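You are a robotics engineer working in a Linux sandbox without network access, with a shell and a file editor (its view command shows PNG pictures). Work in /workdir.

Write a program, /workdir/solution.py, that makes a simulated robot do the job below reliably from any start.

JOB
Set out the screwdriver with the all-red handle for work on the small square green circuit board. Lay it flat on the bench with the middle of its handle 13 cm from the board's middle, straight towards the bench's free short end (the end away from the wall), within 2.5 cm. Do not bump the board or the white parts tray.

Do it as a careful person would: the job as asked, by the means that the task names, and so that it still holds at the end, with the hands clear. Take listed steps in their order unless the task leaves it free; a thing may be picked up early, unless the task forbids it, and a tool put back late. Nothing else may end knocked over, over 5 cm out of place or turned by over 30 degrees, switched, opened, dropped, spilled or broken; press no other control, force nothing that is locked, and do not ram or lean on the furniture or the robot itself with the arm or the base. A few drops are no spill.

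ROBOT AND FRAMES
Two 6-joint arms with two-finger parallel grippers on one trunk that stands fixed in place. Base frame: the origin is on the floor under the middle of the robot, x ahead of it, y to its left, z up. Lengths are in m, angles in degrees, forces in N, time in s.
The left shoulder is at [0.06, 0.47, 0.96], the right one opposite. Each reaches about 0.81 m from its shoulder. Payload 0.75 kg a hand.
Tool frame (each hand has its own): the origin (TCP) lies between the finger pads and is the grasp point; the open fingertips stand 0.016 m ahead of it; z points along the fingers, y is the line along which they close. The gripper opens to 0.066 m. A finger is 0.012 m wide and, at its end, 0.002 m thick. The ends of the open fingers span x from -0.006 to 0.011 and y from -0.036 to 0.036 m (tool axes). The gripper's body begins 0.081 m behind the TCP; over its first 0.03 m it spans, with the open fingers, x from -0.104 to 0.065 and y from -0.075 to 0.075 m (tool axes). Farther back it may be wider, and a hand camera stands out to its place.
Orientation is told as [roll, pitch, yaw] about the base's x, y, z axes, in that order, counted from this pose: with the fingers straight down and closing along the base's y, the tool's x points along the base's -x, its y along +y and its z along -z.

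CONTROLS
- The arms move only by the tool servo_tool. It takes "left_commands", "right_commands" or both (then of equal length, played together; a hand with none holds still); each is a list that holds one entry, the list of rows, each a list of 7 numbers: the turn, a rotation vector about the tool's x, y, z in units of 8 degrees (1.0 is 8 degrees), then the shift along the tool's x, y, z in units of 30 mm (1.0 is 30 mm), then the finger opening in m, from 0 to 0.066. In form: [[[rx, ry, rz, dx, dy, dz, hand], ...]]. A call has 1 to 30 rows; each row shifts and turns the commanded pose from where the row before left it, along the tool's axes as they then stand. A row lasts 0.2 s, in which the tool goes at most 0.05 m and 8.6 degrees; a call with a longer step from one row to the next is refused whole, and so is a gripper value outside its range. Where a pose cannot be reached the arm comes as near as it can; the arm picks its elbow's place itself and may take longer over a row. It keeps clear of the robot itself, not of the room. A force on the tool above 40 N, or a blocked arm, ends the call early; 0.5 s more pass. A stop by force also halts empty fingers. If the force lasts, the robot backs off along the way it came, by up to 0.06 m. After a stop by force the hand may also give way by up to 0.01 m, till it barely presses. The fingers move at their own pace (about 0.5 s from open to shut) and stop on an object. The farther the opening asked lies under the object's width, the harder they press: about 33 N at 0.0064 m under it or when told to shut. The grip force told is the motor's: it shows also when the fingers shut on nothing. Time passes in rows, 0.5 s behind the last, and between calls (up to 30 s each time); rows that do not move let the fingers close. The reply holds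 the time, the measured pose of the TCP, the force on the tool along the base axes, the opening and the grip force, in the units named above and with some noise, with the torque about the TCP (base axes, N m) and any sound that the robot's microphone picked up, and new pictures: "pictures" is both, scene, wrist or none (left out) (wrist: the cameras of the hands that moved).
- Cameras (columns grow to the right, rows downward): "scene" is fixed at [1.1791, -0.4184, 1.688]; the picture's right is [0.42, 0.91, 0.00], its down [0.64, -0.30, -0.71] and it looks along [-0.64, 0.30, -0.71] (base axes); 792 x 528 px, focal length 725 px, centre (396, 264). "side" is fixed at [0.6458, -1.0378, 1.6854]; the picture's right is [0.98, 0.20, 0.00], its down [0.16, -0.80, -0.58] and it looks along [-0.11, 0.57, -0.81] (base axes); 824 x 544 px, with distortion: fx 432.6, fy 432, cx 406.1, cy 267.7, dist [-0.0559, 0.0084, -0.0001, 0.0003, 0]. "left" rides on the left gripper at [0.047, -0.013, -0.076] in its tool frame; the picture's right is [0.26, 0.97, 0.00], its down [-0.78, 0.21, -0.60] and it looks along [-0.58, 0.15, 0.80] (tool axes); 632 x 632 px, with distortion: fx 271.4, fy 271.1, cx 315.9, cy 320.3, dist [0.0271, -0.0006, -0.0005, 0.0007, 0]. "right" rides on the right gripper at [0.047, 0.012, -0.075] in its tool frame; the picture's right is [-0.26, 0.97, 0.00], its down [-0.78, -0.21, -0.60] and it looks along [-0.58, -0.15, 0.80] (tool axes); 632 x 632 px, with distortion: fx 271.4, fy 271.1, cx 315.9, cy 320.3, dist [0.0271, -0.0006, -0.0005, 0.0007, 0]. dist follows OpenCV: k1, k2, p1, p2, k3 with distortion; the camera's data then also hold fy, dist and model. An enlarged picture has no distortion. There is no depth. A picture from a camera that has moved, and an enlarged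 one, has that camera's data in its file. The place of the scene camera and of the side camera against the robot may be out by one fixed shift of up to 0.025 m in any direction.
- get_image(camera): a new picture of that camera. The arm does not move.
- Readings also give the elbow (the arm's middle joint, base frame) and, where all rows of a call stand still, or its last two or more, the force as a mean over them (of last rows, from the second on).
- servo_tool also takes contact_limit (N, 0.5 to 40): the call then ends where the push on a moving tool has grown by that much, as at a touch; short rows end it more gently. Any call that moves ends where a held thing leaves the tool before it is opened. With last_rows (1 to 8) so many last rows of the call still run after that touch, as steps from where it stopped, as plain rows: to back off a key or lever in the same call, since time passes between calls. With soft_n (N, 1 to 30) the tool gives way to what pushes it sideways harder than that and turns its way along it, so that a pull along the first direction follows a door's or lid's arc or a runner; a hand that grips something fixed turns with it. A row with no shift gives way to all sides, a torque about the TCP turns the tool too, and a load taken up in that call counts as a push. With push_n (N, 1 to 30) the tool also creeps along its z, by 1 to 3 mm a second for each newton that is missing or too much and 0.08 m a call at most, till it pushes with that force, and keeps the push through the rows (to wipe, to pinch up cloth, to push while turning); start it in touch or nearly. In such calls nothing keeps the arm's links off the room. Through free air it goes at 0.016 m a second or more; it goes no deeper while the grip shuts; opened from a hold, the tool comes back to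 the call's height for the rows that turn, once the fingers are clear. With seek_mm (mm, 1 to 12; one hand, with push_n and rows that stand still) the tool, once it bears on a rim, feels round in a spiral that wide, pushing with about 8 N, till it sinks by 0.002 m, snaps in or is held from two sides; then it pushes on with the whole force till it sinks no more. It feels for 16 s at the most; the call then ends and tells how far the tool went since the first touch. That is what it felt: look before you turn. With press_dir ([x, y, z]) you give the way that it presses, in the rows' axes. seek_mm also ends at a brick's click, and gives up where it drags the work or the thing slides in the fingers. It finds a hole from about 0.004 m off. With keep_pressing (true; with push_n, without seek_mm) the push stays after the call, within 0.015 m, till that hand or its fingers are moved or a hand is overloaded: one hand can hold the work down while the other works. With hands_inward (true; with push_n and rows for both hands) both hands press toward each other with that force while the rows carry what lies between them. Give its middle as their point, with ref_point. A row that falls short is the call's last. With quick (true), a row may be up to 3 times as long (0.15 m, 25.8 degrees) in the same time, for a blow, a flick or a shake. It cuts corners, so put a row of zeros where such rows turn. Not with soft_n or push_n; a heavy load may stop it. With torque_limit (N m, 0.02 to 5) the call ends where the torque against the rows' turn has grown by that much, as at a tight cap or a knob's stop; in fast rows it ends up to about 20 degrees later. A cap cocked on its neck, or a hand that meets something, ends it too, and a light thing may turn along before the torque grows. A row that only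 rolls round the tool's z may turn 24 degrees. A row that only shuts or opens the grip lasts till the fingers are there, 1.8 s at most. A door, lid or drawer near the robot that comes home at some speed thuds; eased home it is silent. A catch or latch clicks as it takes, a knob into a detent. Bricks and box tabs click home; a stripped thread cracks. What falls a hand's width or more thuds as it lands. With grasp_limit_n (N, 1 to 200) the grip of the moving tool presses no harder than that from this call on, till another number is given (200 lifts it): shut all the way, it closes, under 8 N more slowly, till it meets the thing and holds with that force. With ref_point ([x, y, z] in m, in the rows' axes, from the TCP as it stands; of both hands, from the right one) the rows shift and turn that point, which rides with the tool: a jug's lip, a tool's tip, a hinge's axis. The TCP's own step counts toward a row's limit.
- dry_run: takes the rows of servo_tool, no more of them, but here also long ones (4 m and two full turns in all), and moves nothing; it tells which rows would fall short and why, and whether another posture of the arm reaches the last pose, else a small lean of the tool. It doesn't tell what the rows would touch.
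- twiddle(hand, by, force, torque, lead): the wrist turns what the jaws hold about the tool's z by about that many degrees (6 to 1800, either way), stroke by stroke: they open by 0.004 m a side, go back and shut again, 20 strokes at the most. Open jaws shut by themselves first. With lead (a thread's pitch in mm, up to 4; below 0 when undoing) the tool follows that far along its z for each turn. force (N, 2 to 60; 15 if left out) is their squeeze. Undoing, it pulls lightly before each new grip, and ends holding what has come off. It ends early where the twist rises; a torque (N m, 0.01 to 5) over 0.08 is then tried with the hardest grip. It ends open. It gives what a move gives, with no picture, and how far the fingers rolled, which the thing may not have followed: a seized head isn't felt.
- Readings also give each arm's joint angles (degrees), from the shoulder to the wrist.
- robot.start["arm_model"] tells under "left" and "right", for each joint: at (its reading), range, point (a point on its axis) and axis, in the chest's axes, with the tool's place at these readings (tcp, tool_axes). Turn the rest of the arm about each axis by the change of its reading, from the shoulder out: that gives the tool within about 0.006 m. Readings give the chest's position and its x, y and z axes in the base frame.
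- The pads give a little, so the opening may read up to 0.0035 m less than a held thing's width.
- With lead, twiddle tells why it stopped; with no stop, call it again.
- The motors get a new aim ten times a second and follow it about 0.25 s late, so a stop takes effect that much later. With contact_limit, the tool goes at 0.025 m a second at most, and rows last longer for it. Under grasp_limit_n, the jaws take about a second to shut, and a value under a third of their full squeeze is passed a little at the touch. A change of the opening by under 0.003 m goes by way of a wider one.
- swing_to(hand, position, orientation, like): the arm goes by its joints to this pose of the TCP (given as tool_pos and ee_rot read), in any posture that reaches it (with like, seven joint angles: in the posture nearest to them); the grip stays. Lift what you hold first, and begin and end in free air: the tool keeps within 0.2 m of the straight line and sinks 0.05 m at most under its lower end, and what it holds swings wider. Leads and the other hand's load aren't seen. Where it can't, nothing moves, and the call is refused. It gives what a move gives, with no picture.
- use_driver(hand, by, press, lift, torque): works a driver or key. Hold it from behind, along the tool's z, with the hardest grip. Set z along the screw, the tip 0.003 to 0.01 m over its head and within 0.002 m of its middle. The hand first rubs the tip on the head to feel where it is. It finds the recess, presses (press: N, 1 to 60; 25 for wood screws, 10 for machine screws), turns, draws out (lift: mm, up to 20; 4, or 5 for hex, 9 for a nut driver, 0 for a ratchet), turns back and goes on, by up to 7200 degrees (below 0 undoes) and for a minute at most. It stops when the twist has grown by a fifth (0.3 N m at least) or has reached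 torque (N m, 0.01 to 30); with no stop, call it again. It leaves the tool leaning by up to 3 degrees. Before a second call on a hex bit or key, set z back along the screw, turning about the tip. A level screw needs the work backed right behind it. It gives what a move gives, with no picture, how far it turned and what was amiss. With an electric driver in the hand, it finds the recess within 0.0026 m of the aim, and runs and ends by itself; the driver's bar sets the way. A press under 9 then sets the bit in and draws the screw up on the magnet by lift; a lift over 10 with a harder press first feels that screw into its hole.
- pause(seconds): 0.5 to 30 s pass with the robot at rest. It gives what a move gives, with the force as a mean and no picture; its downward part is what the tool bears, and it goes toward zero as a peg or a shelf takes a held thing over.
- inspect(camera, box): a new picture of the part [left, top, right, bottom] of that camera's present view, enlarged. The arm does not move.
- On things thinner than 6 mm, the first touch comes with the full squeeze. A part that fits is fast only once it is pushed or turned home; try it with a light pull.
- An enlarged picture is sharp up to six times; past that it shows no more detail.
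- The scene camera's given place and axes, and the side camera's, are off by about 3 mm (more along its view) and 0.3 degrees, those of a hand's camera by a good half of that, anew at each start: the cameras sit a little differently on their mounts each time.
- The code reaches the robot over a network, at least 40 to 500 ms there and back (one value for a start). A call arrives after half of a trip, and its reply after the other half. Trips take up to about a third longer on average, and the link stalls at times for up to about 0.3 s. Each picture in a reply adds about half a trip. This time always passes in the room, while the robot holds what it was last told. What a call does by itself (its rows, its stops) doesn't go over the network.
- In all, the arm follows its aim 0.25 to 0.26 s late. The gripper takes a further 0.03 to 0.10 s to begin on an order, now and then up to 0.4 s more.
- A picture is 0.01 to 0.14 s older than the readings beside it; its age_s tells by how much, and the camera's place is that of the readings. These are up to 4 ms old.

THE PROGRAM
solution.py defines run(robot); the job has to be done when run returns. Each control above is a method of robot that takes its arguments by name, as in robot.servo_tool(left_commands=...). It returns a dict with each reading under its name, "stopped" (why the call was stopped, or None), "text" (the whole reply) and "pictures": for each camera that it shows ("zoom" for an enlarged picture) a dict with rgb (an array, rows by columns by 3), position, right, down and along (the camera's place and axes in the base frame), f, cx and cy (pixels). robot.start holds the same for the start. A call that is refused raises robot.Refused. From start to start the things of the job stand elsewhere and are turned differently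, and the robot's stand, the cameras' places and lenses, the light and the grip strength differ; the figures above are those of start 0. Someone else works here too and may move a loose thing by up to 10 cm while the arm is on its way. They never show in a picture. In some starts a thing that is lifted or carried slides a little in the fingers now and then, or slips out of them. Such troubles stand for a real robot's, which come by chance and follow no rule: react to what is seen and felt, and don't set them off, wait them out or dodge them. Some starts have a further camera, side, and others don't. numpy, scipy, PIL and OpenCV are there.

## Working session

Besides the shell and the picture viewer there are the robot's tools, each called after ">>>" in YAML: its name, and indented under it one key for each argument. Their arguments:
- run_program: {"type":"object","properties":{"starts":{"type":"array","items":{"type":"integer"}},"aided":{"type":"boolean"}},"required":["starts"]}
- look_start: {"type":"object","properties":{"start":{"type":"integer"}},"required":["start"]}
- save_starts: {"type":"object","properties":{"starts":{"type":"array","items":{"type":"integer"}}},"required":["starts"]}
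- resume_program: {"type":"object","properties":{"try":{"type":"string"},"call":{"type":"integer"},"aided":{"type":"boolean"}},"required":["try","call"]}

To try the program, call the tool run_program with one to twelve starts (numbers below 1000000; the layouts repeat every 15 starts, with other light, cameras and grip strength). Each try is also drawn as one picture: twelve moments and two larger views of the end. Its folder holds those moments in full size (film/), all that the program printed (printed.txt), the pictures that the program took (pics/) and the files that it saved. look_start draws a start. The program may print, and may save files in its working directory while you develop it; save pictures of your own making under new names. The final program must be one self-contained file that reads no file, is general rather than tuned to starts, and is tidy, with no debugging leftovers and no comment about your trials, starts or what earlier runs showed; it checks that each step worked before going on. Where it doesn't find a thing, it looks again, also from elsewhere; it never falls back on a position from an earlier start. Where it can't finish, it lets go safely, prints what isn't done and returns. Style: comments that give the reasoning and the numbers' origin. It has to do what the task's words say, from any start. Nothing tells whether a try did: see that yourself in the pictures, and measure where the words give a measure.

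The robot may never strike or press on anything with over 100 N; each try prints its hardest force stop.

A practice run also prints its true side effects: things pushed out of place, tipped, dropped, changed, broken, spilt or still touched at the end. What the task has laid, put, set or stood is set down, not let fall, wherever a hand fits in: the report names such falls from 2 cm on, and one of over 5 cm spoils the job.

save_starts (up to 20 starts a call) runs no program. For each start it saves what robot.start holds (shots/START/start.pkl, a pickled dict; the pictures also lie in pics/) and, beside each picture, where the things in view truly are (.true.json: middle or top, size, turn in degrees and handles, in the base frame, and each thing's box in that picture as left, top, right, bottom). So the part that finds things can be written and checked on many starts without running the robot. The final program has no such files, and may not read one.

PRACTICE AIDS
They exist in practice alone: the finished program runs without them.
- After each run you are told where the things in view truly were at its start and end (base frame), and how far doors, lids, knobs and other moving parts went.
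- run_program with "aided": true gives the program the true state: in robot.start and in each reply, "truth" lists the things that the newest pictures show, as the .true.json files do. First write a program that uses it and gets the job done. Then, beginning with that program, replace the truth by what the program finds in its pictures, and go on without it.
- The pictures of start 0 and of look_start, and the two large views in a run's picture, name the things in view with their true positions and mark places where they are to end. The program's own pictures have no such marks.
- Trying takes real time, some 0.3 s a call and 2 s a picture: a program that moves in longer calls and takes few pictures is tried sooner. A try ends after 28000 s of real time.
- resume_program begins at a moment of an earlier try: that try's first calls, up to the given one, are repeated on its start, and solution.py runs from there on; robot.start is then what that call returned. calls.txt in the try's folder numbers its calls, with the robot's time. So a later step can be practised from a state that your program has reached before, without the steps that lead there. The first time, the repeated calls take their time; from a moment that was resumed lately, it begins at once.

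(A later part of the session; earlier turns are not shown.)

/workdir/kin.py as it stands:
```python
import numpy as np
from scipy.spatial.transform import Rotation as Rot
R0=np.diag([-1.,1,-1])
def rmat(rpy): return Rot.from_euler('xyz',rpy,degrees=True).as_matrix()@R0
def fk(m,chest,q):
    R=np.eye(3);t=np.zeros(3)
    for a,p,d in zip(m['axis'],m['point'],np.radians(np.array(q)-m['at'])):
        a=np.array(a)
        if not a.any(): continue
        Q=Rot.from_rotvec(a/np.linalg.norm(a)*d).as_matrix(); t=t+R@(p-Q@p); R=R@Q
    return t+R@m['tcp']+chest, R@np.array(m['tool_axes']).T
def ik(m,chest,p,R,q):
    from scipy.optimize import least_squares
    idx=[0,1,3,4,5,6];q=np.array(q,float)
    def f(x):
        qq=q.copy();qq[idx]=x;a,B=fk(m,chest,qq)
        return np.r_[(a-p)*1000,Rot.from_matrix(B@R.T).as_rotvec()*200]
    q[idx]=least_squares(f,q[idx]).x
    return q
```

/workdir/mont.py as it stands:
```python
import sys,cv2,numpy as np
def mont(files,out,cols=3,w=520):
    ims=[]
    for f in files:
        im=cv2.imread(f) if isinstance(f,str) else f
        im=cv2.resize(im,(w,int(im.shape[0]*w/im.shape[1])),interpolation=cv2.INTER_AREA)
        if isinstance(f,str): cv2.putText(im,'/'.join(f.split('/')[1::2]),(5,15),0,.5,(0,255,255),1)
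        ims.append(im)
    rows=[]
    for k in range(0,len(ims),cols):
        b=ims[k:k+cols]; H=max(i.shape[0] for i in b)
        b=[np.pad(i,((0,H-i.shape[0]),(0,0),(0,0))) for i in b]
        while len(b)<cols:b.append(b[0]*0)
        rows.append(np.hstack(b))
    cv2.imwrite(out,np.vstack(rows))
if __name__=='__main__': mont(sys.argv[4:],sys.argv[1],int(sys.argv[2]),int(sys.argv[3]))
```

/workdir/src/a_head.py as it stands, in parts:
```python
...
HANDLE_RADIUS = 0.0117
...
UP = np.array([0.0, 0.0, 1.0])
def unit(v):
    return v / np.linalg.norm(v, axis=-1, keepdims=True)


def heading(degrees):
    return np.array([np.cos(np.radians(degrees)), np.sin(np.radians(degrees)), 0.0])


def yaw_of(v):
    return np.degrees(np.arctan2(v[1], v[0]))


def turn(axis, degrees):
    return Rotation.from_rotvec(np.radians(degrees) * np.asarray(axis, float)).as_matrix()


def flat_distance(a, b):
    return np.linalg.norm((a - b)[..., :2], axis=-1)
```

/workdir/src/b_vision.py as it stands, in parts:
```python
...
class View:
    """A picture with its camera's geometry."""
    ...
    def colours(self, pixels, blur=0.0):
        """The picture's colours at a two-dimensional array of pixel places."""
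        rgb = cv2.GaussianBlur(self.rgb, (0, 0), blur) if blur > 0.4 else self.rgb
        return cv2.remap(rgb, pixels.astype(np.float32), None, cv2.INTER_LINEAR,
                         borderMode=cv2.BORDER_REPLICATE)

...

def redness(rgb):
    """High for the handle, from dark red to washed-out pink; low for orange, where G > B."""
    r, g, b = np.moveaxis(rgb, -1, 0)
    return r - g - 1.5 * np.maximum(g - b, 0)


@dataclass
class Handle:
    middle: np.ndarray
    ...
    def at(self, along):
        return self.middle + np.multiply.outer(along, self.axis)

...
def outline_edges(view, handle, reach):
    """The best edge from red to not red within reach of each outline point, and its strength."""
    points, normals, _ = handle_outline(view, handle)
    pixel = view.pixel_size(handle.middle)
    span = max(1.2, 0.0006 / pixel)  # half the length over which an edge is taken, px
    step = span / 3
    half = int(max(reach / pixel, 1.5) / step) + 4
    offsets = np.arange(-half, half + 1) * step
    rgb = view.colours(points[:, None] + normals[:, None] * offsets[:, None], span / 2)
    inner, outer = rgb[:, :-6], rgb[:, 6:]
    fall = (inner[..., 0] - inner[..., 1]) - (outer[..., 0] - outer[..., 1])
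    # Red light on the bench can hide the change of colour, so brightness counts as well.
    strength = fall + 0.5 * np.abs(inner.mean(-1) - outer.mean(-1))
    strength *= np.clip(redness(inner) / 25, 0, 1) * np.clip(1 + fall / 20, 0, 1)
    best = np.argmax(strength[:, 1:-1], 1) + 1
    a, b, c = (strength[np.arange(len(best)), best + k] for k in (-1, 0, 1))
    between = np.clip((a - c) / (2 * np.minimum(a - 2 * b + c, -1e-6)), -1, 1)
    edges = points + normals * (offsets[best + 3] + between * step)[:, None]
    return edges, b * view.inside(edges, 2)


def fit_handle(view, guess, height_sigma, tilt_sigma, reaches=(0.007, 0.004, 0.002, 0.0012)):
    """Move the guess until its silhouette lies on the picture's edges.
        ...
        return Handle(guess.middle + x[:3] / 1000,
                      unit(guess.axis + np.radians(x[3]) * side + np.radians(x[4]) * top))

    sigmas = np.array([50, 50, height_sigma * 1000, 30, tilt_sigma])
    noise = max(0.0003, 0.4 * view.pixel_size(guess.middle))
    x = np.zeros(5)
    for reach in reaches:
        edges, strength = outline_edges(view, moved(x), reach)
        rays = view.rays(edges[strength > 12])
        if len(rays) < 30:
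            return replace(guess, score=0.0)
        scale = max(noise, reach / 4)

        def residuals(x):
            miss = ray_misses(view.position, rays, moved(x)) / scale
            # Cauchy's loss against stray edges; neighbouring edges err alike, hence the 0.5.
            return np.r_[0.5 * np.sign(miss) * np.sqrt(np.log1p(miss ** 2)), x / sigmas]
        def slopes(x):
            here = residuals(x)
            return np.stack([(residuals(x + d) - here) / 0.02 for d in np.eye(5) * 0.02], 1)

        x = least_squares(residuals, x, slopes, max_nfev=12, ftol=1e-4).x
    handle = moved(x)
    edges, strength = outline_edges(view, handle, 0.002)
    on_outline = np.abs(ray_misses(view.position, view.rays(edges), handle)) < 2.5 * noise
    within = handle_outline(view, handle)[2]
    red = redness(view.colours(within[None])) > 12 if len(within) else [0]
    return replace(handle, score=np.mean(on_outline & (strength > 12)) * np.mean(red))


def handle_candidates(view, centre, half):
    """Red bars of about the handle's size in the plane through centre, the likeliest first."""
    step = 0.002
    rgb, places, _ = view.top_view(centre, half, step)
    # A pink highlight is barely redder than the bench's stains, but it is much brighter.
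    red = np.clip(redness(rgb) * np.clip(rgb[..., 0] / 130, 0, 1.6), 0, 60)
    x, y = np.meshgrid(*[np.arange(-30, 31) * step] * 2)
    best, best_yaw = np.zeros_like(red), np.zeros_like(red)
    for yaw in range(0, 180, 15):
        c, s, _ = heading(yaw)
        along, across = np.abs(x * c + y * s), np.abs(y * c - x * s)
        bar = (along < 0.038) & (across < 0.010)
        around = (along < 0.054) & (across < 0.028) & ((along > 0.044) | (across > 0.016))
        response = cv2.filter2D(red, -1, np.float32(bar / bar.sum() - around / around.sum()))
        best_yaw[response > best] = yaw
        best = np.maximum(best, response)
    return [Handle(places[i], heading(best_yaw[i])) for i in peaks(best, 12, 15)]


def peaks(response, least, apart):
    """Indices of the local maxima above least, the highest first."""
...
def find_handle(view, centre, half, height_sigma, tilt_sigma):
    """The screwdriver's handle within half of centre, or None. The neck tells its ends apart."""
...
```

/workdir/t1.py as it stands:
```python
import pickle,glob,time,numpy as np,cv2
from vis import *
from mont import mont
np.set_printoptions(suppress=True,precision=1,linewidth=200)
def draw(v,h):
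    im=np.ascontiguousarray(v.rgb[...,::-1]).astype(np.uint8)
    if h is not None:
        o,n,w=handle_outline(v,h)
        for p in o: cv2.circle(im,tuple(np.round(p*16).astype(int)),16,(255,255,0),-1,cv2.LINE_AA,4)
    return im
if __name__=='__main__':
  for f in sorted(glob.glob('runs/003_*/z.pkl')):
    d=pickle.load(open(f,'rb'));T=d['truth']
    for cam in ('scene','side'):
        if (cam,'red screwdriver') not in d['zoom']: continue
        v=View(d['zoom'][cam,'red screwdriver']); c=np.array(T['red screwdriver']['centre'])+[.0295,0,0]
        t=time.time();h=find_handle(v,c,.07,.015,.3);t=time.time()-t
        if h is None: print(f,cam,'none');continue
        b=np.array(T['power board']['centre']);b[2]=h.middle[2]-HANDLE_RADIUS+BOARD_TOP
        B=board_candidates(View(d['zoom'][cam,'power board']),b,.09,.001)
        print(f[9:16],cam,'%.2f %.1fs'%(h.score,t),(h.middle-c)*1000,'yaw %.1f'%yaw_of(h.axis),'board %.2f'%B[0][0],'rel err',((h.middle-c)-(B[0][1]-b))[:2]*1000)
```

View /workdir/pics/a.png

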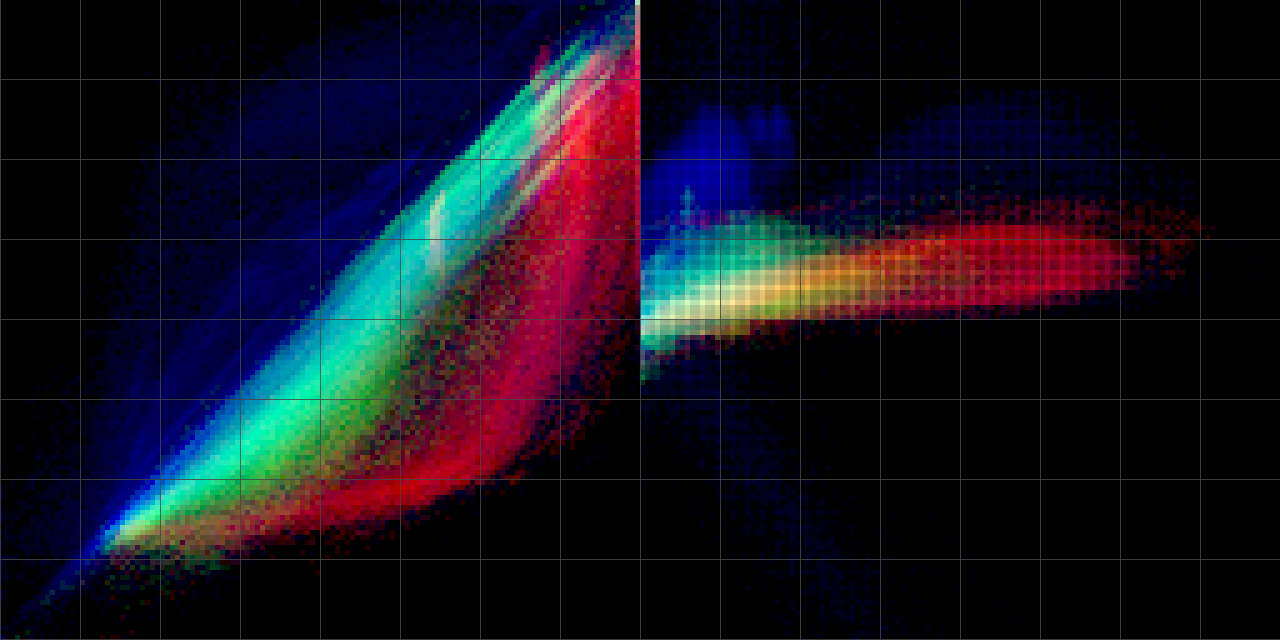

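```bash
cd /workdir; python3 - <<'E'
import pickle,numpy as np
from kin import *
A=[]
for st in (0,7):
    M,ch,L=pickle.load(open(f'runs/006_start{st}/log.pkl','rb')); prev=None
    for h,p,R,r in L:
        qm=np.array(r[h+'_joint angles']);qc=ik(M[h],ch,p,R,qm)
        w=p-.2*R[:,2]-[.06,.47 if h=='left' else -.47,.96]
        if prev is not None: A.append([np.hypot(*w[:2]),*(qm-qc)[[1,3]],*(qm-pm)[[1,3]],*(qc-prev)[[1,3]]])
        prev=qc;pm=qm
A=np.array(A)
for j in (0,1):
  for sg in (1,-1):
    k=(sg*A[:,3+j]>.3)&(sg*A[:,5+j]>0); c=np.polyfit(A[k,0]-.5,A[k,1+j],1); print(j,sg,k.sum(),c,np.std(A[k,1+j]-np.polyval(c,A[k,0]-.5)))
E
python3 - <<'E'
import re
s=open('/workdir/src/b_vision.py').read()
a=s.index('def redness'); b=s.index('@dataclass\nclass Handle')
s=s[:a]+'''def ramp(value, low, high):
    return np.clip((value - low) / (high - low), 0, 1)


def redness(rgb):
    """How much a colour is like the handle's, 0 to 1.

    With growing light the handle goes from dark red through full red to pink, so the R - G
    that sets it off from the reddish bench peaks at middling R. Its G - B stays near a
    sixth of R - G, while that of the orange propellers is about a half.
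    """
    r, g, b = np.moveaxis(rgb, -1, 0)
    least = np.interp(r, (50, 128, 160, 192, 224, 250), (12, 58, 60, 46, 22, 14))
    return np.float32(ramp(r - g - least, -12, 12) * ramp(0.25 * (r - g) - (g - b), -20, -8))


'''+s[b:]
s=s.replace('''    # A pink highlight is barely redder than the bench's stains, but it is much brighter.
    red = np.clip(redness(rgb) * np.clip(rgb[..., 0] / 130, 0, 1.6), 0, 60)
''','''    red = redness(rgb)
''').replace('peaks(best, 12, 15)','peaks(best, 0.25, 20)')
s=s.replace("red = redness(view.colours(within[None])) > 12 if len(within) else [0]","red = redness(view.colours(within[None])) > 0.3 if len(within) else [0]")
a=s.index('    inner, outer = rgb[:, :-6]'); b=s.index('    best = np.argmax(strength')
s=s[:a]+'''    inner, outer = rgb[:, :-6], rgb[:, 6:]
    change = np.linalg.norm(inner - outer, axis=-1)
    # A silhouette is a step; the shading and highlights on the handle are slopes.
    strength = change - 0.7 * ndimage.uniform_filter1d(np.roll(change, 6, 1), 3, axis=1) * (
        np.arange(change.shape[1]) >= 7)
    red_in, red_out = redness(inner), redness(outer)
    strength *= (0.15 + 0.85 * red_in) * (1 - 0.7 * red_out)
'''+s[b:]
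s=s.replace("    half = int(max(reach / pixel, 1.5) / step) + 4\n","    half = int(max(reach / pixel, 1.5) / step) + 11\n")
s=s.replace('''    inner, outer = rgb[:, :-6], rgb[:, 6:]
    change = np.linalg.norm(inner - outer, axis=-1)
    # A silhouette is a step; the shading and highlights on the handle are slopes.
    strength = change - 0.7 * ndimage.uniform_filter1d(np.roll(change, 6, 1), 3, axis=1) * (
        np.arange(change.shape[1]) >= 7)
    red_in, red_out = redness(inner), redness(outer)
    strength *= (0.15 + 0.85 * red_in) * (1 - 0.7 * red_out)
''','''    deeper, inner, outer = rgb[:, :-20], rgb[:, 7:-13], rgb[:, 13:-7]
    # A silhouette is a step; the shading and the highlights on the handle are slopes.
    strength = (np.linalg.norm(inner - outer, axis=-1)
                - 0.7 * np.linalg.norm(deeper - inner, axis=-1))
    strength *= (0.15 + 0.85 * redness(inner)) * (1 - 0.7 * redness(outer))
''').replace('offsets[best + 3]','offsets[best + 10]').replace('strength > 12','strength > 6')
open('/workdir/src/b_vision.py','w').write(s)
E
cat src/a_head.py src/b_vision.py > vis.py; python3 t1.py
```

```text
0 1 33 [ 2.75632123 -0.44682191] 0.19254824709981214
0 -1 63 [5.99960909 1.85325777] 0.5182394193113098
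1 1 83 [-2.41688346 -0.57662186] 0.2604012225429118
1 -1 69 [-2.68762     0.33646228] 0.2509611865164485
start1/ scene 0.87 0.6s [-2.5  0.4  9.5] yaw 0.5 board 0.89 rel err [-0.5  1.4]
runs/003_start1/z.pkl side none
start10 scene 0.90 0.8s [ 2.6  7.8 20.6] yaw 0.3 board 0.90 rel err [-0.4 -0.2]
start10 side 0.93 0.7s [ 3.4 20.8 12.1] yaw -0.2 board 0.91 rel err [-1.6 -4.2]
start13 scene 0.70 0.7s [-14.3  -3.8   9.5] yaw 0.0 board 0.85 rel err [ 1.7 -0.8]
start13 side 0.99 0.7s [-3.8 -8.1 20.1] yaw -0.1 board 0.83 rel err [ 1.2 -2.1]
start14 scene 0.70 0.7s [-15.6   6.4  16.7] yaw -0.0 board 0.86 rel err [1.4 0.4]
start14 side 1.00 0.9s [-6.7  4.6 14.3] yaw 0.1 board 0.87 rel err [ 0.3 -0.4]
start16 scene 0.99 0.7s [24.7 13.8 17.8] yaw -0.3 board 0.94 rel err [-0.3 -2.2]
start16 side 0.86 1.0s [13.4  9.7 11.4] yaw -0.4 board 0.94 rel err [ 0.4 -0.3]
runs/003_start17/z.pkl scene none
start17 side 0.97 1.5s [-12.7  11.3  16.7] yaw -0.1 board 0.94 rel err [-0.7 -0.7]
runs/003_start2/z.pkl scene none
start2/ side 1.00 1.3s [ -0.5 -14.   11.2] yaw 0.1 board 0.94 rel err [ 0.5 -1. ]
start3/ scene 0.62 1.4s [12.1  4.9 12. ] yaw 0.4 board 0.89 rel err [ 1.1 -0.1]
start3/ side 0.99 1.5s [23.6  0.3 13.6] yaw 0.1 board 0.88 rel err [ 0.6 -1.7]
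start5/ scene 0.73 1.5s [-0.4 10.3 21.7] yaw 0.2 board 0.91 rel err [ 1.6 -0.7]
runs/003_start5/z.pkl side none
start7/ scene 0.73 1.3s [ 7.8  1.6 14.1] yaw -0.0 board 0.89 rel err [1.8 1.6]
start7/ side 0.90 1.3s [14.3  4.3 16.5] yaw 0.1 board 0.86 rel err [ 1.3 -1.7]
start8/ scene 0.99 0.8s [-6.8 15.1 11.8] yaw 0.0 board 0.94 rel err [ 1.2 -0.9]
start8/ side 0.92 0.7s [-2.8  8.1 14.3] yaw -0.3 board 0.93 rel err [ 1.2 -1.9]
start9/ scene 0.72 0.9s [-2.2 23.3 -5.5] yaw 0.0 board 0.92 rel err [4.8 1.3]
start9/ side 0.77 0.9s [-8.9  7.2  3.4] yaw -0.0 board 0.81 rel err [2.1 0.2]
```

```bash
cd /workdir; cat > src/c_arm.py <<'E'
# ======================================== Moving ========================================

FINGERS_DOWN = np.diag([-1.0, 1.0, -1.0])  # the tool's axes at roll = pitch = yaw = 0
WIDE_OPEN = 0.066


class Setback(Exception):
    """A step did not work out; the hand backs away and the job goes on with a new look."""


def rotation_between(a, b):
    """The rotation vector, in a's axes and in radians, that turns orientation a into b."""
    return cv2.Rodrigues(a.T @ b)[0].ravel()


@dataclass
class Pose:
    position: np.ndarray
    axes: np.ndarray

    def shifted(self, by):
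        return Pose(self.position + by, self.axes)

    def to_base(self, points):
        return self.position + points @ self.axes.T

    def to_tool(self, points):
        return (points - self.position) @ self.axes

    def line_to(self, other, step, degrees=4.0):
        """Evenly spaced poses up to the other, this one left out."""
        rotation = rotation_between(self.axes, other.axes)
        way = other.position - self.position
        count = int(np.ceil(max(1e-6, np.linalg.norm(way) / step,
                                np.degrees(np.linalg.norm(rotation)) / degrees)))
        return [Pose(self.position + way * k / count,
                     self.axes @ cv2.Rodrigues(rotation * k / count)[0])
                for k in range(1, count + 1)]


class Arm:
    """One arm's kinematics, and moves that make up for its joints' friction."""

    def __init__(self, robot, side):
        self.robot, self.side = robot, side
        model = robot.start["arm_model"][side]
        chest = Pose(np.array(robot.start["chest position"]), np.array(robot.start["chest axes"]).T)
        self.real = np.any(model["axis"], axis=1)  # one of the seven listed joints is a dummy
        self.joint_axes = unit(np.array(model["axis"])[self.real] @ chest.axes.T)
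        self.joint_points = chest.to_base(np.array(model["point"])[self.real])
        self.joints_at = np.array(model["at"])[self.real]
        self.limits = np.array(model["range"])[self.real].T
        self.tool_at = Pose(chest.to_base(np.array(model["tcp"])),
                            chest.axes @ Rotation.from_matrix(np.array(model["tool_axes"]).T).as_matrix())
        self.shoulder = self.joint_points[1]
        self.wrist_length = np.linalg.norm(self.tool_at.position - self.joint_points[4])
        self.read(robot.start)
        self.aim, self.aim_known = self.pose, True  # the commanded pose, which rows start from
        self.opening = min(self.width, WIDE_OPEN)
        self.lag_error = np.zeros((2, 6))

    def read(self, reply):
        self.pose = Pose(np.array(reply[f"{self.side}_tool_pos"]), Rotation.from_euler(
            "xyz", reply[f"{self.side}_ee_rot"], degrees=True).as_matrix() @ FINGERS_DOWN)
        self.joints = np.array(reply[f"{self.side}_joint angles"])[self.real]
        self.width = reply[f"{self.side}_gripper_width"]

    def chain(self, joints):
        """The tool's pose, and each joint's place and axis."""
        rotation, shift, points, axes = np.eye(3), np.zeros(3), [], []
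        for axis, point, angle in zip(self.joint_axes, self.joint_points,
                                      np.radians(joints - self.joints_at)):
            points.append(shift + rotation @ point)
            axes.append(rotation @ axis)
            rotation = rotation @ cv2.Rodrigues(axis * angle)[0]
            shift = points[-1] - rotation @ point
        tool = Pose(shift + rotation @ self.tool_at.position, rotation @ self.tool_at.axes)
        return tool, np.array(points), np.array(axes)

    def solve(self, pose, seed):
        """The joint angles near seed that give pose (Newton's method), or None."""
        joints = np.array(seed, float)
        for _ in range(40):
            tool, points, axes = self.chain(joints)
            error = np.r_[pose.position - tool.position,
                          tool.axes @ rotation_between(tool.axes, pose.axes)]
            if np.abs(error).max() < 2e-5:
                within = np.all((joints > self.limits[0] + 3) & (joints < self.limits[1] - 3))
                return joints if within else None
            jacobian = np.hstack([np.cross(axes, tool.position - points), axes]).T
            step = np.degrees(np.linalg.solve(jacobian.T @ jacobian + 1e-6 * np.eye(6),
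                                              jacobian.T @ error))
            joints += step * min(1, 15 / np.abs(step).max())
        return None

    def solve_path(self, poses, seed):
        path = []
        for pose in poses:
            seed = self.solve(pose, seed)
            if seed is None:
                return None
            path.append(seed)
        return np.array(path)

    def stretch(self, pose):
        """Distance from the shoulder to the wrist; upper arm and forearm add up to 0.606."""
        return np.linalg.norm(pose.position - self.wrist_length * pose.axes[:, 2] - self.shoulder)

    def lags(self, joints):
        """Reading minus command of each joint, while it falls (row 0) and rises (row 1).

        Measured in free air. The shoulder's friction grows with its load: lifting a
        stretched arm, it trails by 2 degrees, which leaves the tool 2 cm low.
        """
        out = flat_distance(self.chain(joints)[1][4], self.shoulder) - 0.5
        return self.lag_error + [[0.07, 1.85 + 6.0 * out, 0.33 - 2.6 * out, 0.15, 0.2, 0.1],
                                 [-0.25, -0.45 + 2.7 * out, -0.58 - 2.4 * out, -0.05, -0.2, -0.15]]

    def follow(self, path, opening=None, free=True):
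        """Take the joints through path, a row for each entry, each led by its expected lag.

        free tells that nothing will be touched, so that the lags left at the end are the
        joints' own and can correct the model.
        """
        aimed = self.solve(self.aim, self.joints)
        lag = np.zeros(6) if aimed is None else self.joints - aimed
        start, turned_at, rising = self.joints, self.joints.copy(), np.full(6, -1)
        aims = []
        for joints in path:
            moves = np.abs(joints - turned_at) > 0.12  # less than this is the readings' rounding
            rising[moves] = (joints > turned_at)[moves]
            turned_at[moves] = joints[moves]
            lag = np.where(rising < 0, lag, self.lags(joints)[rising, range(6)])
            aims.append(self.chain(joints - lag)[0])
        self.send(aims, opening)
        if free and self.aim_known:
            surprise = self.joints - path[-1]
            steady = (rising >= 0) & ((self.joints - start) * (2 * rising - 1) > 0.3)
            for j in np.flatnonzero(steady[:3]):
                self.lag_error[rising[j], j] += 0.7 * np.clip(surprise[j], -0.8, 0.8)
            self.lag_error[:, 3:] += 0.8 * surprise[3:] * (rising[3:] >= 0)  # mostly the hand's weight

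    def send(self, aims, opening=None, rest=2):
        """Command the given poses, one a row, and then rest for some rows."""
        self.opening = self.opening if opening is None else opening
        poses = [self.aim]
        for aim in aims + (aims[-1:] or poses) * rest:
            poses += poses[-1].line_to(aim, 0.048, 8.0)  # a row's limits
        rows = [[*map(float, np.degrees(rotation_between(a.axes, b.axes)) / 8),
                 *map(float, a.to_tool(b.position) / 0.03), float(self.opening)]
                for a, b in zip(poses, poses[1:])]
        for first in range(0, len(rows), 30):
            reply = self.robot.servo_tool(**{f"{self.side}_commands": [rows[first:first + 30]]},
                                          pictures="none")
            self.read(reply)
            played = poses[first:first + 31]
            self.aim = played[-1]
            if reply["stopped"]:
                # The command now lies on the path, about as far along as the tool got.
                self.aim = min(played, key=lambda p: np.linalg.norm(p.position - self.pose.position))
                self.aim_known = False
                raise Setback(reply["stopped"])

    def move(self, *poses, step=0.015, opening=None, free=True):
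        """Go along straight lines through the poses, by step in each row of 0.2 s."""
        path = self.solve_path(polyline([self.pose, *poses], step), self.joints)
        if path is None:
            raise Setback("the way is out of the arm's reach")
        self.follow(path, opening, free)

    def swing(self, joints, opening=None):
        """Go to the joint angles evenly, for long ways high above the bench."""
        count = int(np.abs(joints - self.joints).max() / 4) + 1
        self.follow(np.linspace(self.joints, joints, count + 1)[1:], opening)

    def set_fingers(self, opening):
        self.send([], opening, rest=4)

    def regain_aim(self):
        """After a stop, make the commanded pose known again by giving it outright."""
        if not self.aim_known:
            aim = self.pose
            angles = Rotation.from_matrix(aim.axes @ FINGERS_DOWN).as_euler("xyz", degrees=True)
            like = np.zeros(len(self.real))
            like[self.real] = self.joints
            reply = self.robot.swing_to(hand=self.side, position=aim.position.tolist(),
                                        orientation=angles.tolist(), like=like.tolist())
            self.read(reply)
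            self.aim, self.aim_known = aim, not reply["stopped"]


def polyline(poses, step, degrees=4.0):
    return [p for a, b in zip(poses, poses[1:]) for p in a.line_to(b, step, degrees)]


E
cat > src/x_exp.py <<'E'
import pickle
def grasp_pose(h,pitch,roll,along,opening,clear=0.002):
    tilt=turn(UP,yaw_of(h.axis))@turn([1,0,0],roll)
    axes=tilt@turn([0,1,0],-pitch)@FINGERS_DOWN
    tips=np.array([[x,y,.016] for x in(-.006,.011) for y in(-opening/2-.003,opening/2+.003)])
    up=tilt@UP
    return Pose(h.at(along)+up*(clear-HANDLE_RADIUS-(tips@axes[2]).min())/up[2],axes)
def run(robot):
    np.set_printoptions(suppress=True,precision=1,linewidth=200)
    s=robot.start;T={t['name']:t for t in s['truth']}
    true=Handle(np.array(T['red screwdriver']['centre'])+[.0295,0,-.0003],heading(0)); board=np.array(T['power board']['centre'])
    arms=[Arm(robot,'left'),Arm(robot,'right')]
    arms.sort(key=lambda a:flat_distance(a.shoulder,true.middle)); arm,other=arms
    sg=1 if arm.side=='left' else -1
    other.swing(np.array([-20,0,75,0,105,0.]))
    for pitch,roll in((30,0),(35,0),(40,0),(45,0),(45,-8*sg)):
        if arm.stretch(grasp_pose(true,pitch,roll,-.006,.044))<.578: break
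    G=lambda h:grasp_pose(h,pitch,roll,-.006,.044)
    print(arm.side,pitch,roll,arm.stretch(G(true)))
    LOG=[]
    def go(p,tag,**k):
        arm.move(p,**k); print(tag,'err',(arm.pose.position-p.position)*1000,np.degrees(rotation_between(p.axes,arm.pose.axes)),'q',arm.joints,'F',last['r'][arm.side+'_contact_force'],'w',arm.width)
    last={}; sv=robot.servo_tool
    class R:
        start=s
        def servo_tool(self,**k): last['r']=sv(**k); return last['r']
    arm.robot=R()
    def look(h,tag,**k):
        r=robot.get_image(camera=arm.side); v=View(r['pictures'][arm.side])
        tr={t['name']:t for t in r['truth']}.get('red screwdriver')
        f=find_handle(v,h.middle,.07,.012,4) if tag=='hover' else fit_handle(v,h,.006,4)
        LOG.append((tag,r['pictures'][arm.side],(arm.pose.position,arm.pose.axes),tr,None if f is None else (f.middle,f.axis)))
        if f is None: print(tag,'not found',tr); return h
        tm=np.array(tr['centre'])-.0295*heading(tr['yaw'])
        print('  ',tag,'score %.2f'%f.score,'fit-true',(f.middle-tm)*1000,'yaw %.1f tilt %.1f'%(yaw_of(f.axis),np.degrees(f.axis[2])),'in tool',arm.pose.to_tool(f.middle)*1000,tr['centre'],tr['yaw'],tr['tilt'])
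        return f if f.score>.4 else h
    try:
        h=true
        go(G(h).shifted([-.06,0,.11]),'hover',step=.03); h=look(h,'hover')
        go(G(h).shifted([-.035,0,.06]),'mid'); h=look(h,'mid')
        go(G(h).shifted([-.014,0,.026]),'near',step=.01,opening=.044); h=look(h,'near')
        go(G(h).shifted([-.004,0,.008]),'low',step=.006); h=look(h,'low')
        go(G(h),'down',step=.004,free=False); h=look(h,'down')
        arm.set_fingers(0); print('width',arm.width,last['r'][arm.side+'_finger_force']); h=look(h,'shut')
        g=arm.pose; hm,ha=g.to_tool(h.middle),h.axis@g.axes
        H=lambda:Handle(arm.pose.to_base(hm),arm.pose.axes@ha)
        go(g.shifted([-.02,0,.03]),'lift',step=.008); look(H(),'lift')
        goal=board+[0,.13,0]; goal[2]=h.middle[2]
        yaw=min(yaw_of(goal-arm.shoulder),-20)
        A=turn(UP,yaw)@g.axes; P=Pose(goal-A@hm,A)
        go(P.shifted([0,0,.028]),'carry',step=.012); look(H(),'carry')
        for dz in (.012,.006,.002,-.002,-.006,-.010):
            go(P.shifted([0,0,dz]),'put %.3f'%dz,step=.004,free=dz>.01); h=look(H(),'put')
        arm.set_fingers(.044); h=look(h,'open')
        go(arm.pose.shifted([0,0,.08]),'up'); look(h,'up')
    except Setback as e: print('SETBACK',e,last['r']['text'])
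    pickle.dump(LOG,open('log.pkl','wb'))
E
cat src/a_head.py src/b_vision.py src/c_arm.py src/x_exp.py > solution.py
```

```text
(no output)
```

>>> run_program:
  starts: [0,2,5]
  aided: true

```text
start 0: the program ran to its end; ended at 51 s after 33 calls; force stops 0; side effects: none; picture: runs/007_start0/film.png
truly, at the start (base frame, m): red screwdriver middle [0.586, 0.08, 0.792], turned -180.0 degrees; bare bench edge top [0.425, -0.33, 0.78], turned 90.0 degrees; power board middle [0.396, -0.219, 0.784], turned 90.0 degrees; white parts tray middle [0.728, -0.045, 0.797], turned 179.0 degrees
truly, at the end (base frame, m): red screwdriver middle [0.392, -0.059, 0.792], turned 123.0 degrees; bare bench edge top [0.425, -0.33, 0.78], turned 90.0 degrees; power board middle [0.396, -0.219, 0.784], turned 90.0 degrees; white parts tray middle [0.728, -0.045, 0.797], turned 179.0 degrees; orange left-turning propeller middle [0.626, -0.15, 0.783], turned -171.0 degrees; orange right-turning propeller middle [0.611, -0.292, 0.783], turned -134.0 degrees; green left-turning propeller middle [0.715, -0.242, 0.783], turned 152.0 degrees; battery charger plug middle [0.602, -0.71, 0.828], turned 90.0 degrees; capacitor middle [0.621, -0.401, 0.79], turned -170.0 degrees; soldering station plug middle [0.602, -0.81, 0.828], turned 90.0 degrees; spare battery connector middle [0.663, -0.403, 0.784], turned 131.0 degrees; transmitter model wheel middle [0.828, -0.172, 0.847], turned to -0.0 degrees (shut 0.0, open 360.0); purple battery plug middle [0.689, -0.401, 0.784], turned 96.0 degrees; purple flight battery middle [0.67, -0.545, 0.795], turned -92.0 degrees
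truly, parts that move: transmitter model wheel turns from 0 (shut) to 360 (open) degrees: -0 at the start, -0 to -0 on the way, -0 at the end; arm switch turns from -16 (shut) to 16 (open) degrees: -16 at the start, -16 to -16 on the way, -16 at the end; beeper switch turns from -16 (shut) to 16 (open) degrees: -16 at the start, -16 to -16 on the way, -16 at the end
0.044
   down score 0.66 fit-true [ 0.4 -9.5  3.7] yaw -4.0 tilt 3.3 in tool [ 2.6 -0.6 10.2] [0.586, 0.08, 0.792] -180.0 0
width 0.0249 32.9
   shut score 0.53 fit-true [-0.2 -9.6  4.2] yaw -4.2 tilt 3.6 in tool [ 2.1  0.7 10.2] [0.587, 0.08, 0.792] 180.0 2
lift err [ 0.1 -0.5 -1.6] [ 0.1 -0.1  0.1] q [ 44.1  54.1  55.8 -37.3  43.1  61.6] F [21.7, -19.8, -9.4] w 0.0249
   lift score 0.83 fit-true [-0.2 -9.2  4.6] yaw -4.5 tilt 3.7 in tool [ 2.2  0.6 10.1] [0.567, 0.079, 0.82] 180.0 2
carry err [-2.1  1.4 -2.6] [-0.3  0.4  0.1] q [ 58.1  45.2  73.9   8.6  21.3 -11.8] F [-9.8, 17.4, 2.2] w 0.0249
   carry score 0.76 fit-true [-10.4  -5.1  -5.7] yaw -62.9 tilt 2.2 in tool [2.8 0.7 9.9] [0.388, -0.057, 0.827] 123.0 5
put 0.012 err [-1.2 -0.9 -0.2] [-0.2  0.   0.2] q [ 58.2  46.9  73.7   9.7  19.3 -13. ] F [-7.6, 11.0, 3.9] w 0.0249
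   put score 0.74 fit-true [-11.3  -5.4  -5.7] yaw -63.0 tilt 3.0 in tool [ 3.1  0.9 10.2] [0.39, -0.059, 0.813] 123.0 6
put 0.006 err [-2.3 -2.   0.7] [ 0.2 -0.1  0.1] q [ 58.1  47.5  73.6  11.5  18.8 -14.7] F [-10.8, 13.6, 3.0] w 0.0249
   put score 0.74 fit-true [-11.3  -5.3  -5.5] yaw -63.2 tilt 3.0 in tool [3.  1.2 9.9] [0.389, -0.06, 0.808] 123.0 6
put 0.002 err [-1.8 -1.   1.2] [ 0.2 -0.1 -0.2] q [ 58.1  47.8  73.8  11.7  18.3 -14.6] F [3.1, -4.7, 5.6] w 0.0249
   put score 0.72 fit-true [-10.9  -5.5  -5.1] yaw -62.9 tilt 3.2 in tool [ 2.9  1.  10.1] [0.389, -0.059, 0.804] 123.0 6
put -0.002 err [-2.1 -0.1  0.3] [0.1 0.  0.6] q [ 58.1  48.2  74.   11.9  17.8 -15.6] F [3.2, -4.6, 4.3] w 0.0249
   put score 0.71 fit-true [-12.3  -5.5  -4.8] yaw -63.5 tilt 2.7 in tool [2.9 0.9 9.9] [0.39, -0.058, 0.799] 123.0 6
put -0.006 err [-0.6 -0.1  0.1] [-0.   0.1  0.5] q [ 58.   48.8  73.7  11.3  17.5 -15.1] F [-5.2, 7.8, 4.3] w 0.0249
   put score 0.70 fit-true [-11.8  -5.7  -5.1] yaw -63.3 tilt 2.9 in tool [ 2.8  0.8 10.1] [0.391, -0.058, 0.795] 123.0 6
put -0.010 err [-1.6 -0.5 -0.5] [ 0.2  0.2 -0. ] q [ 58.   49.3  73.6  12.6  17.3 -15.8] F [-12.1, 16.8, 4.3] w 0.0249
   put score 0.62 fit-true [-11.2  -6.3  -6.1] yaw -63.2 tilt 3.3 in tool [ 2.7  1.3 10.7] [0.39, -0.058, 0.791] 123.0 5
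   open score 0.63 fit-true [-12.7  -6.1  -7.8] yaw -63.6 tilt -2.0 in tool [ 3.4  1.  11.9] [0.392, -0.059, 0.792] 123.0 0
up err [-1.8  1.3 -1.6] [0.2 0.3 0.3] q [ 58.   41.2  72.2   8.4  27.  -11.7] F [-0.8, 3.2, -8.9] w 0.0438
   up score 0.00 fit-true [-12.7  -6.1  -7.8] yaw -63.6 tilt -2.0 in tool [52.3  2.4 73.2] [0.392, -0.059, 0.792] 123.0 0

start 2: the program ran to its end; ended at 53 s after 33 calls; force stops 0; side effects: none; picture: runs/007_start2/film.png
truly, at the start (base frame, m): red screwdriver middle [0.638, 0.11, 0.792], turned -180.0 degrees; bare bench edge top [0.475, -0.28, 0.78], turned 90.0 degrees; power board middle [0.466, -0.226, 0.784], turned 90.0 degrees; white parts tray middle [0.78, 0.019, 0.797], turned 6.0 degrees; orange right-turning propeller middle [0.661, -0.242, 0.783], turned -134.0 degrees; orange left-turning propeller middle [0.676, -0.1, 0.783], turned -171.0 degrees
truly, at the end (base frame, m): red screwdriver middle [0.449, -0.07, 0.792], turned 126.0 degrees; bare bench edge top [0.475, -0.28, 0.78], turned 90.0 degrees; power board middle [0.466, -0.226, 0.784], turned 90.0 degrees; white parts tray middle [0.78, 0.019, 0.797], turned 6.0 degrees; orange left-turning propeller middle [0.676, -0.1, 0.783], turned -171.0 degrees; orange right-turning propeller middle [0.661, -0.242, 0.783], turned -134.0 degrees; green left-turning propeller middle [0.765, -0.192, 0.783], turned 152.0 degrees; capacitor middle [0.671, -0.351, 0.79], turned -170.0 degrees; spare battery connector middle [0.713, -0.353, 0.784], turned 131.0 degrees; purple battery plug middle [0.739, -0.351, 0.784], turned 96.0 degrees; purple standoff middle [0.755, -0.354, 0.783], turned 90.0 degrees; battery charger plug middle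 [0.652, -0.66, 0.828], turned 90.0 degrees; transmitter model wheel middle [0.878, -0.122, 0.847], turned to -0.0 degrees (shut 0.0, open 360.0); battery lead middle [0.726, -0.411, 0.79]; battery lead middle [0.733, -0.411, 0.79]; transmitter select key middle [0.896, -0.121, 0.835], slid to -0.0 (shut 0.0, open 0.001)
truly, parts that move: beeper switch turns from -16 (shut) to 16 (open) degrees: -16 at the start, -16 to -16 on the way, -16 at the end; transmitter model wheel turns from 0 (shut) to 360 (open) degrees: -0 at the start, -0 to -0 on the way, -0 at the end; arm switch turns from -16 (shut) to 16 (open) degrees: -16 at the start, -16 to -16 on the way, -16 at the end; transmitter select key slides from 0 (shut) to 1 (open) mm: -0 at the start, -0 to -0 on the way, -0 at the end
 F [-21.6, 17.9, 4.9] w 0.0441
   down score 0.75 fit-true [2.5 0.3 1.3] yaw 1.7 tilt -0.1 in tool [ 4.3 -0.4 13.1] [0.638, 0.11, 0.792] -180.0 0
width 0.0251 26.9
   shut score 0.63 fit-true [3.  0.1 1.2] yaw 1.4 tilt 0.4 in tool [ 4.1  1.1 13.5] [0.639, 0.112, 0.792] -180.0 1
lift err [ -3.1   5.8 -15.6] [-1.1  0.9  0.5] q [ 37.5  55.7  57.5 -41.7  34.5  70.2] F [22.4, -16.7, -8.6] w 0.0251
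   lift score 0.82 fit-true [2.2 0.2 1.6] yaw 2.0 tilt -0.6 in tool [ 4.4  1.2 13.1] [0.616, 0.118, 0.806] -180.0 2
carry err [-0.8  2.1 -6.1] [-0.3  0.5  0.1] q [52.7 52.8 62.  15.2 21.2 -9.1] F [-15.1, 18.8, 3.5] w 0.0251
   carry score 0.82 fit-true [ 1.1 -4.5  3.8] yaw -52.6 tilt -0.7 in tool [ 4.8  0.8 13.3] [0.446, -0.065, 0.811] 126.0 1
put 0.012 err [-2.8  0.8 -5.5] [0.3 0.8 0. ] q [ 52.7  54.4  61.8  17.7  20.1 -11.4] F [-11.1, 14.1, 4.7] w 0.0251
   put score 0.84 fit-true [ 1.2 -3.4  3.7] yaw -52.8 tilt -1.2 in tool [ 4.7  0.8 12.9] [0.444, -0.067, 0.796] 125.0 1
put 0.006 err [ 0.3  0.4 -0.2] [-0.3  0.   0.1] q [ 52.7  54.7  61.7  16.5  19.  -10.4] F [-7.4, 11.5, 4.5] w 0.0251
   put score 0.82 fit-true [ 1.1 -4.1  3.7] yaw -52.3 tilt -0.5 in tool [ 5.   0.8 13.1] [0.447, -0.067, 0.795] 126.0 1
put 0.002 err [0.4 0.2 0.8] [-0.3 -0.1 -0. ] q [ 52.8  55.1  61.6  16.8  18.6 -10.6] F [-12.0, 14.1, 5.3] w 0.0251
   put score 0.80 fit-true [ 1.1 -3.6  3.5] yaw -52.3 tilt -0.3 in tool [ 5.1  0.6 13.4] [0.447, -0.068, 0.792] 126.0 1
put -0.002 err [ 0.8 -1.1  4.3] [-0.2 -0.5  0.2] q [ 52.7  55.3  61.5  17.7  18.2 -11.6] F [-5.1, 6.0, 6.4] w 0.0251
   put score 0.75 fit-true [ 1.4 -3.8  3.2] yaw -52.4 tilt -0.2 in tool [ 5.1  0.5 13.1] [0.447, -0.069, 0.792] 126.0 1
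put -0.006 err [ 1.9 -2.   8.1] [-0.  -1.   0.1] q [ 52.7  55.5  61.5  18.4  17.6 -12.2] F [-8.0, 8.9, 9.3] w 0.0251
   put score 0.77 fit-true [ 1.7 -3.9  4.5] yaw -52.4 tilt 0.7 in tool [ 4.7  0.6 12.9] [0.448, -0.07, 0.791] 126.0 1
put -0.010 err [ 2.4 -2.4 12.3] [-0.  -1.1 -0.1] q [ 52.7  55.6  61.2  18.7  17.6 -12.4] F [-13.1, 14.4, 10.3] w 0.0251
   put score 0.81 fit-true [ 1.2 -4.2  4.4] yaw -52.2 tilt 0.4 in tool [ 5.1  0.7 13. ] [0.449, -0.07, 0.791] 126.0 1
   open score 0.72 fit-true [ 1.3 -4.2  3.9] yaw -52.6 tilt -0.1 in tool [ 4.7  0.3 12.8] [0.449, -0.07, 0.792] 126.0 0
up err [-0.1  1.9 -6.8] [-0.1  0.5 -0. ] q [52.6 48.4 60.2 12.6 26.  -6.1] F [-0.7, 0.9, -8.4] w 0.0442
   up score 0.70 fit-true [-0.1 -5.8  4. ] yaw -52.8 tilt 0.7 in tool [55.3  6.9 65.1] [0.449, -0.07, 0.792] 126.0 0

start 5: the program ran to its end; ended at 42 s after 33 calls; force stops 0; side effects: none; picture: runs/007_start5/film.png
truly, at the start (base frame, m): red screwdriver middle [0.55, -0.032, 0.792], turned -180.0 degrees; bare bench edge top [0.425, -0.38, 0.78], turned 90.0 degrees; power board middle [0.41, -0.323, 0.784], turned 90.0 degrees; white parts tray middle [0.708, -0.041, 0.797], turned -57.0 degrees; orange right-turning propeller middle [0.611, -0.342, 0.783], turned -134.0 degrees; orange left-turning propeller middle [0.626, -0.2, 0.783], turned -171.0 degrees; capacitor middle [0.621, -0.451, 0.79], turned -170.0 degrees; spare battery connector middle [0.663, -0.453, 0.784], turned 131.0 degrees; green left-turning propeller middle [0.715, -0.292, 0.783], turned 152.0 degrees; purple battery plug middle [0.689, -0.451, 0.784], turned 96.0 degrees; purple standoff middle [0.705, -0.454, 0.783], turned 90.0 degrees
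truly, at the end (base frame, m): red screwdriver middle [0.394, -0.181, 0.792], turned 161.0 degrees; bare bench edge top [0.425, -0.38, 0.78], turned 90.0 degrees; power board middle [0.41, -0.323, 0.784], turned 90.0 degrees; white parts tray middle [0.708, -0.041, 0.797], turned -57.0 degrees; orange left-turning propeller middle [0.626, -0.2, 0.783], turned -171.0 degrees; orange right-turning propeller middle [0.611, -0.342, 0.783], turned -134.0 degrees; green left-turning propeller middle [0.715, -0.292, 0.783], turned 152.0 degrees; capacitor middle [0.621, -0.451, 0.79], turned -170.0 degrees; spare battery connector middle [0.663, -0.453, 0.784], turned 131.0 degrees; purple battery plug middle [0.689, -0.451, 0.784], turned 96.0 degrees; purple standoff middle [0.705, -0.454, 0.783], turned 90.0 degrees; beeper switch middle [0.818, -0.164, 0.854], turned to -16.0 degrees (shut -16.0, open 16.0); transmitter model wheel middle [0.828, -0.222, 0.847], turned to -0.0 degrees (shut 0.0, open 360.0); arm switch middle [0.824, -0.28, 0.854], turned to -16.0 degrees (shut -16.0, open 16.0); battery lead middle [0.676, -0.511, 0.79]; battery lead middle [0.683, -0.511, 0.79]
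truly, parts that move: beeper switch turns from -16 (shut) to 16 (open) degrees: -16 at the start, -16 to -16 on the way, -16 at the end; transmitter model wheel turns from 0 (shut) to 360 (open) degrees: -0 at the start, -0 to -0 on the way, -0 at the end; pitch stick turns from 0 (shut) to 24 (open) degrees: -0.1 at the start, -0.1 to -0.1 on the way, -0.1 at the end; roll stick turns from 0 (shut) to 22 (open) degrees: -0 at the start, -0 to -0 on the way, -0 at the end; transmitter select key slides from 0 (shut) to 1 (open) mm: -0 at the start, -0 to -0 on the way, -0 at the end; arm switch turns from -16 (shut) to 16 (open) degrees: -16 at the start, -16 to -16 on the way, -16 at the end
] w 0.044
   down score 0.48 fit-true [-3.5  1.  -5.4] yaw -1.6 tilt -5.6 in tool [ 3.6 -1.  11.4] [0.55, -0.032, 0.792] -180.0 0
width 0.0254 24.1
   shut score 0.54 fit-true [-4.3  1.4 -5.3] yaw -2.2 tilt -5.6 in tool [ 3.5 -1.  11.2] [0.551, -0.032, 0.792] -180.0 0
lift err [ 0.4 -3.6 -4.5] [ 0.7  0.1 -0.1] q [ 51.5  56.9  54.5 -48.1  49.3  78.7] F [5.9, 7.2, -7.8] w 0.0254
   lift score 0.76 fit-true [-3.7  0.3 -5. ] yaw -2.6 tilt -6.1 in tool [ 3.6 -1.3 11.5] [0.531, -0.035, 0.817] 180.0 0
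carry err [0.6 1.5 0.2] [-0.4 -0.1  0.4] q [ 57.1  28.9 110.5 -63.7  50.3 125.2] F [8.5, 11.0, -9.0] w 0.0254
   carry score 0.72 fit-true [-8.7  0.2 -7.2] yaw -21.7 tilt -4.2 in tool [ 2.5 -0.7 10.9] [0.392, -0.182, 0.823] 161.0 3
put 0.012 err [-1.  -0.9 -2.5] [ 0.3  0.1 -0.4] q [ 57.2  31.5 110.5 -64.9  49.7 127.1] F [-3.5, -4.6, 5.1] w 0.0254
   put score 0.75 fit-true [-8.  -0.3 -6.3] yaw -20.8 tilt -1.2 in tool [ 1.2 -0.6 10. ] [0.39, -0.184, 0.805] 161.0 2
put 0.006 err [-0.5  0.3  0.2] [-0.1  0.1  0.2] q [ 57.1  32.1 110.5 -65.7  49.2 128.6] F [-2.5, -4.2, 4.9] w 0.0254
   put score 0.67 fit-true [-9.1 -0.2 -7.6] yaw -22.0 tilt -4.5 in tool [ 2.9 -1.  11. ] [0.391, -0.183, 0.801] 161.0 3
put 0.002 err [-0.6 -0.3  1.1] [0.2 0.1 0.1] q [ 57.1  32.5 110.4 -65.8  49.2 128.7] F [-8.5, -10.7, 4.9] w 0.0254
   put score 0.69 fit-true [-9.4 -1.1 -7.5] yaw -22.3 tilt -4.8 in tool [ 2.9 -1.3 10.8] [0.391, -0.183, 0.798] 161.0 2
put -0.002 err [-0.3 -0.   0.9] [ 0.2  0.1 -0.1] q [ 57.1  33.2 110.1 -66.   49.1 129.1] F [-8.7, -11.0, 5.6] w 0.0254
   put score 0.62 fit-true [-8.9 -0.6 -7.7] yaw -22.3 tilt -4.7 in tool [ 2.8 -1.  10.9] [0.391, -0.183, 0.794] 161.0 2
put -0.006 err [0.5 0.7 1.5] [-0.  -0.   0.3] q [ 57.1  33.8 110.1 -66.7  48.7 130.2] F [-4.1, -2.9, 5.5] w 0.0254
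   put score 0.61 fit-true [-9.7 -0.6 -7.9] yaw -22.3 tilt -4.6 in tool [ 3.1 -1.  10.3] [0.392, -0.182, 0.791] 161.0 3
put -0.010 err [1.5 1.3 5.2] [-0.3 -0.3  0.1] q [ 57.1  34.  110.  -67.4  48.7 130.6] F [-7.4, -8.8, 12.2] w 0.0254
   put score 0.61 fit-true [-9.3 -0.9 -8.3] yaw -22.0 tilt -4.3 in tool [ 3.  -0.8 10.5] [0.393, -0.181, 0.791] 161.0 3
   open score 0.59 fit-true [-8.8 -0.6 -8.6] yaw -21.2 tilt -4.1 in tool [ 0.9  0.8 10.1] [0.394, -0.181, 0.792] 161.0 0
up err [ 0.2  0.3 -0.6] [ 0.1 -0.1 -0.1] q [ 57.2  23.1 109.2 -59.   54.4 117.4] F [0.6, -2.5, -9.3] w 0.0445
   up score 0.58 fit-true [-9.7  5.4 -6.7] yaw -19.7 tilt -1.9 in tool [58.2  5.4 62.3] [0.394, -0.181, 0.792] 161.0 0
```

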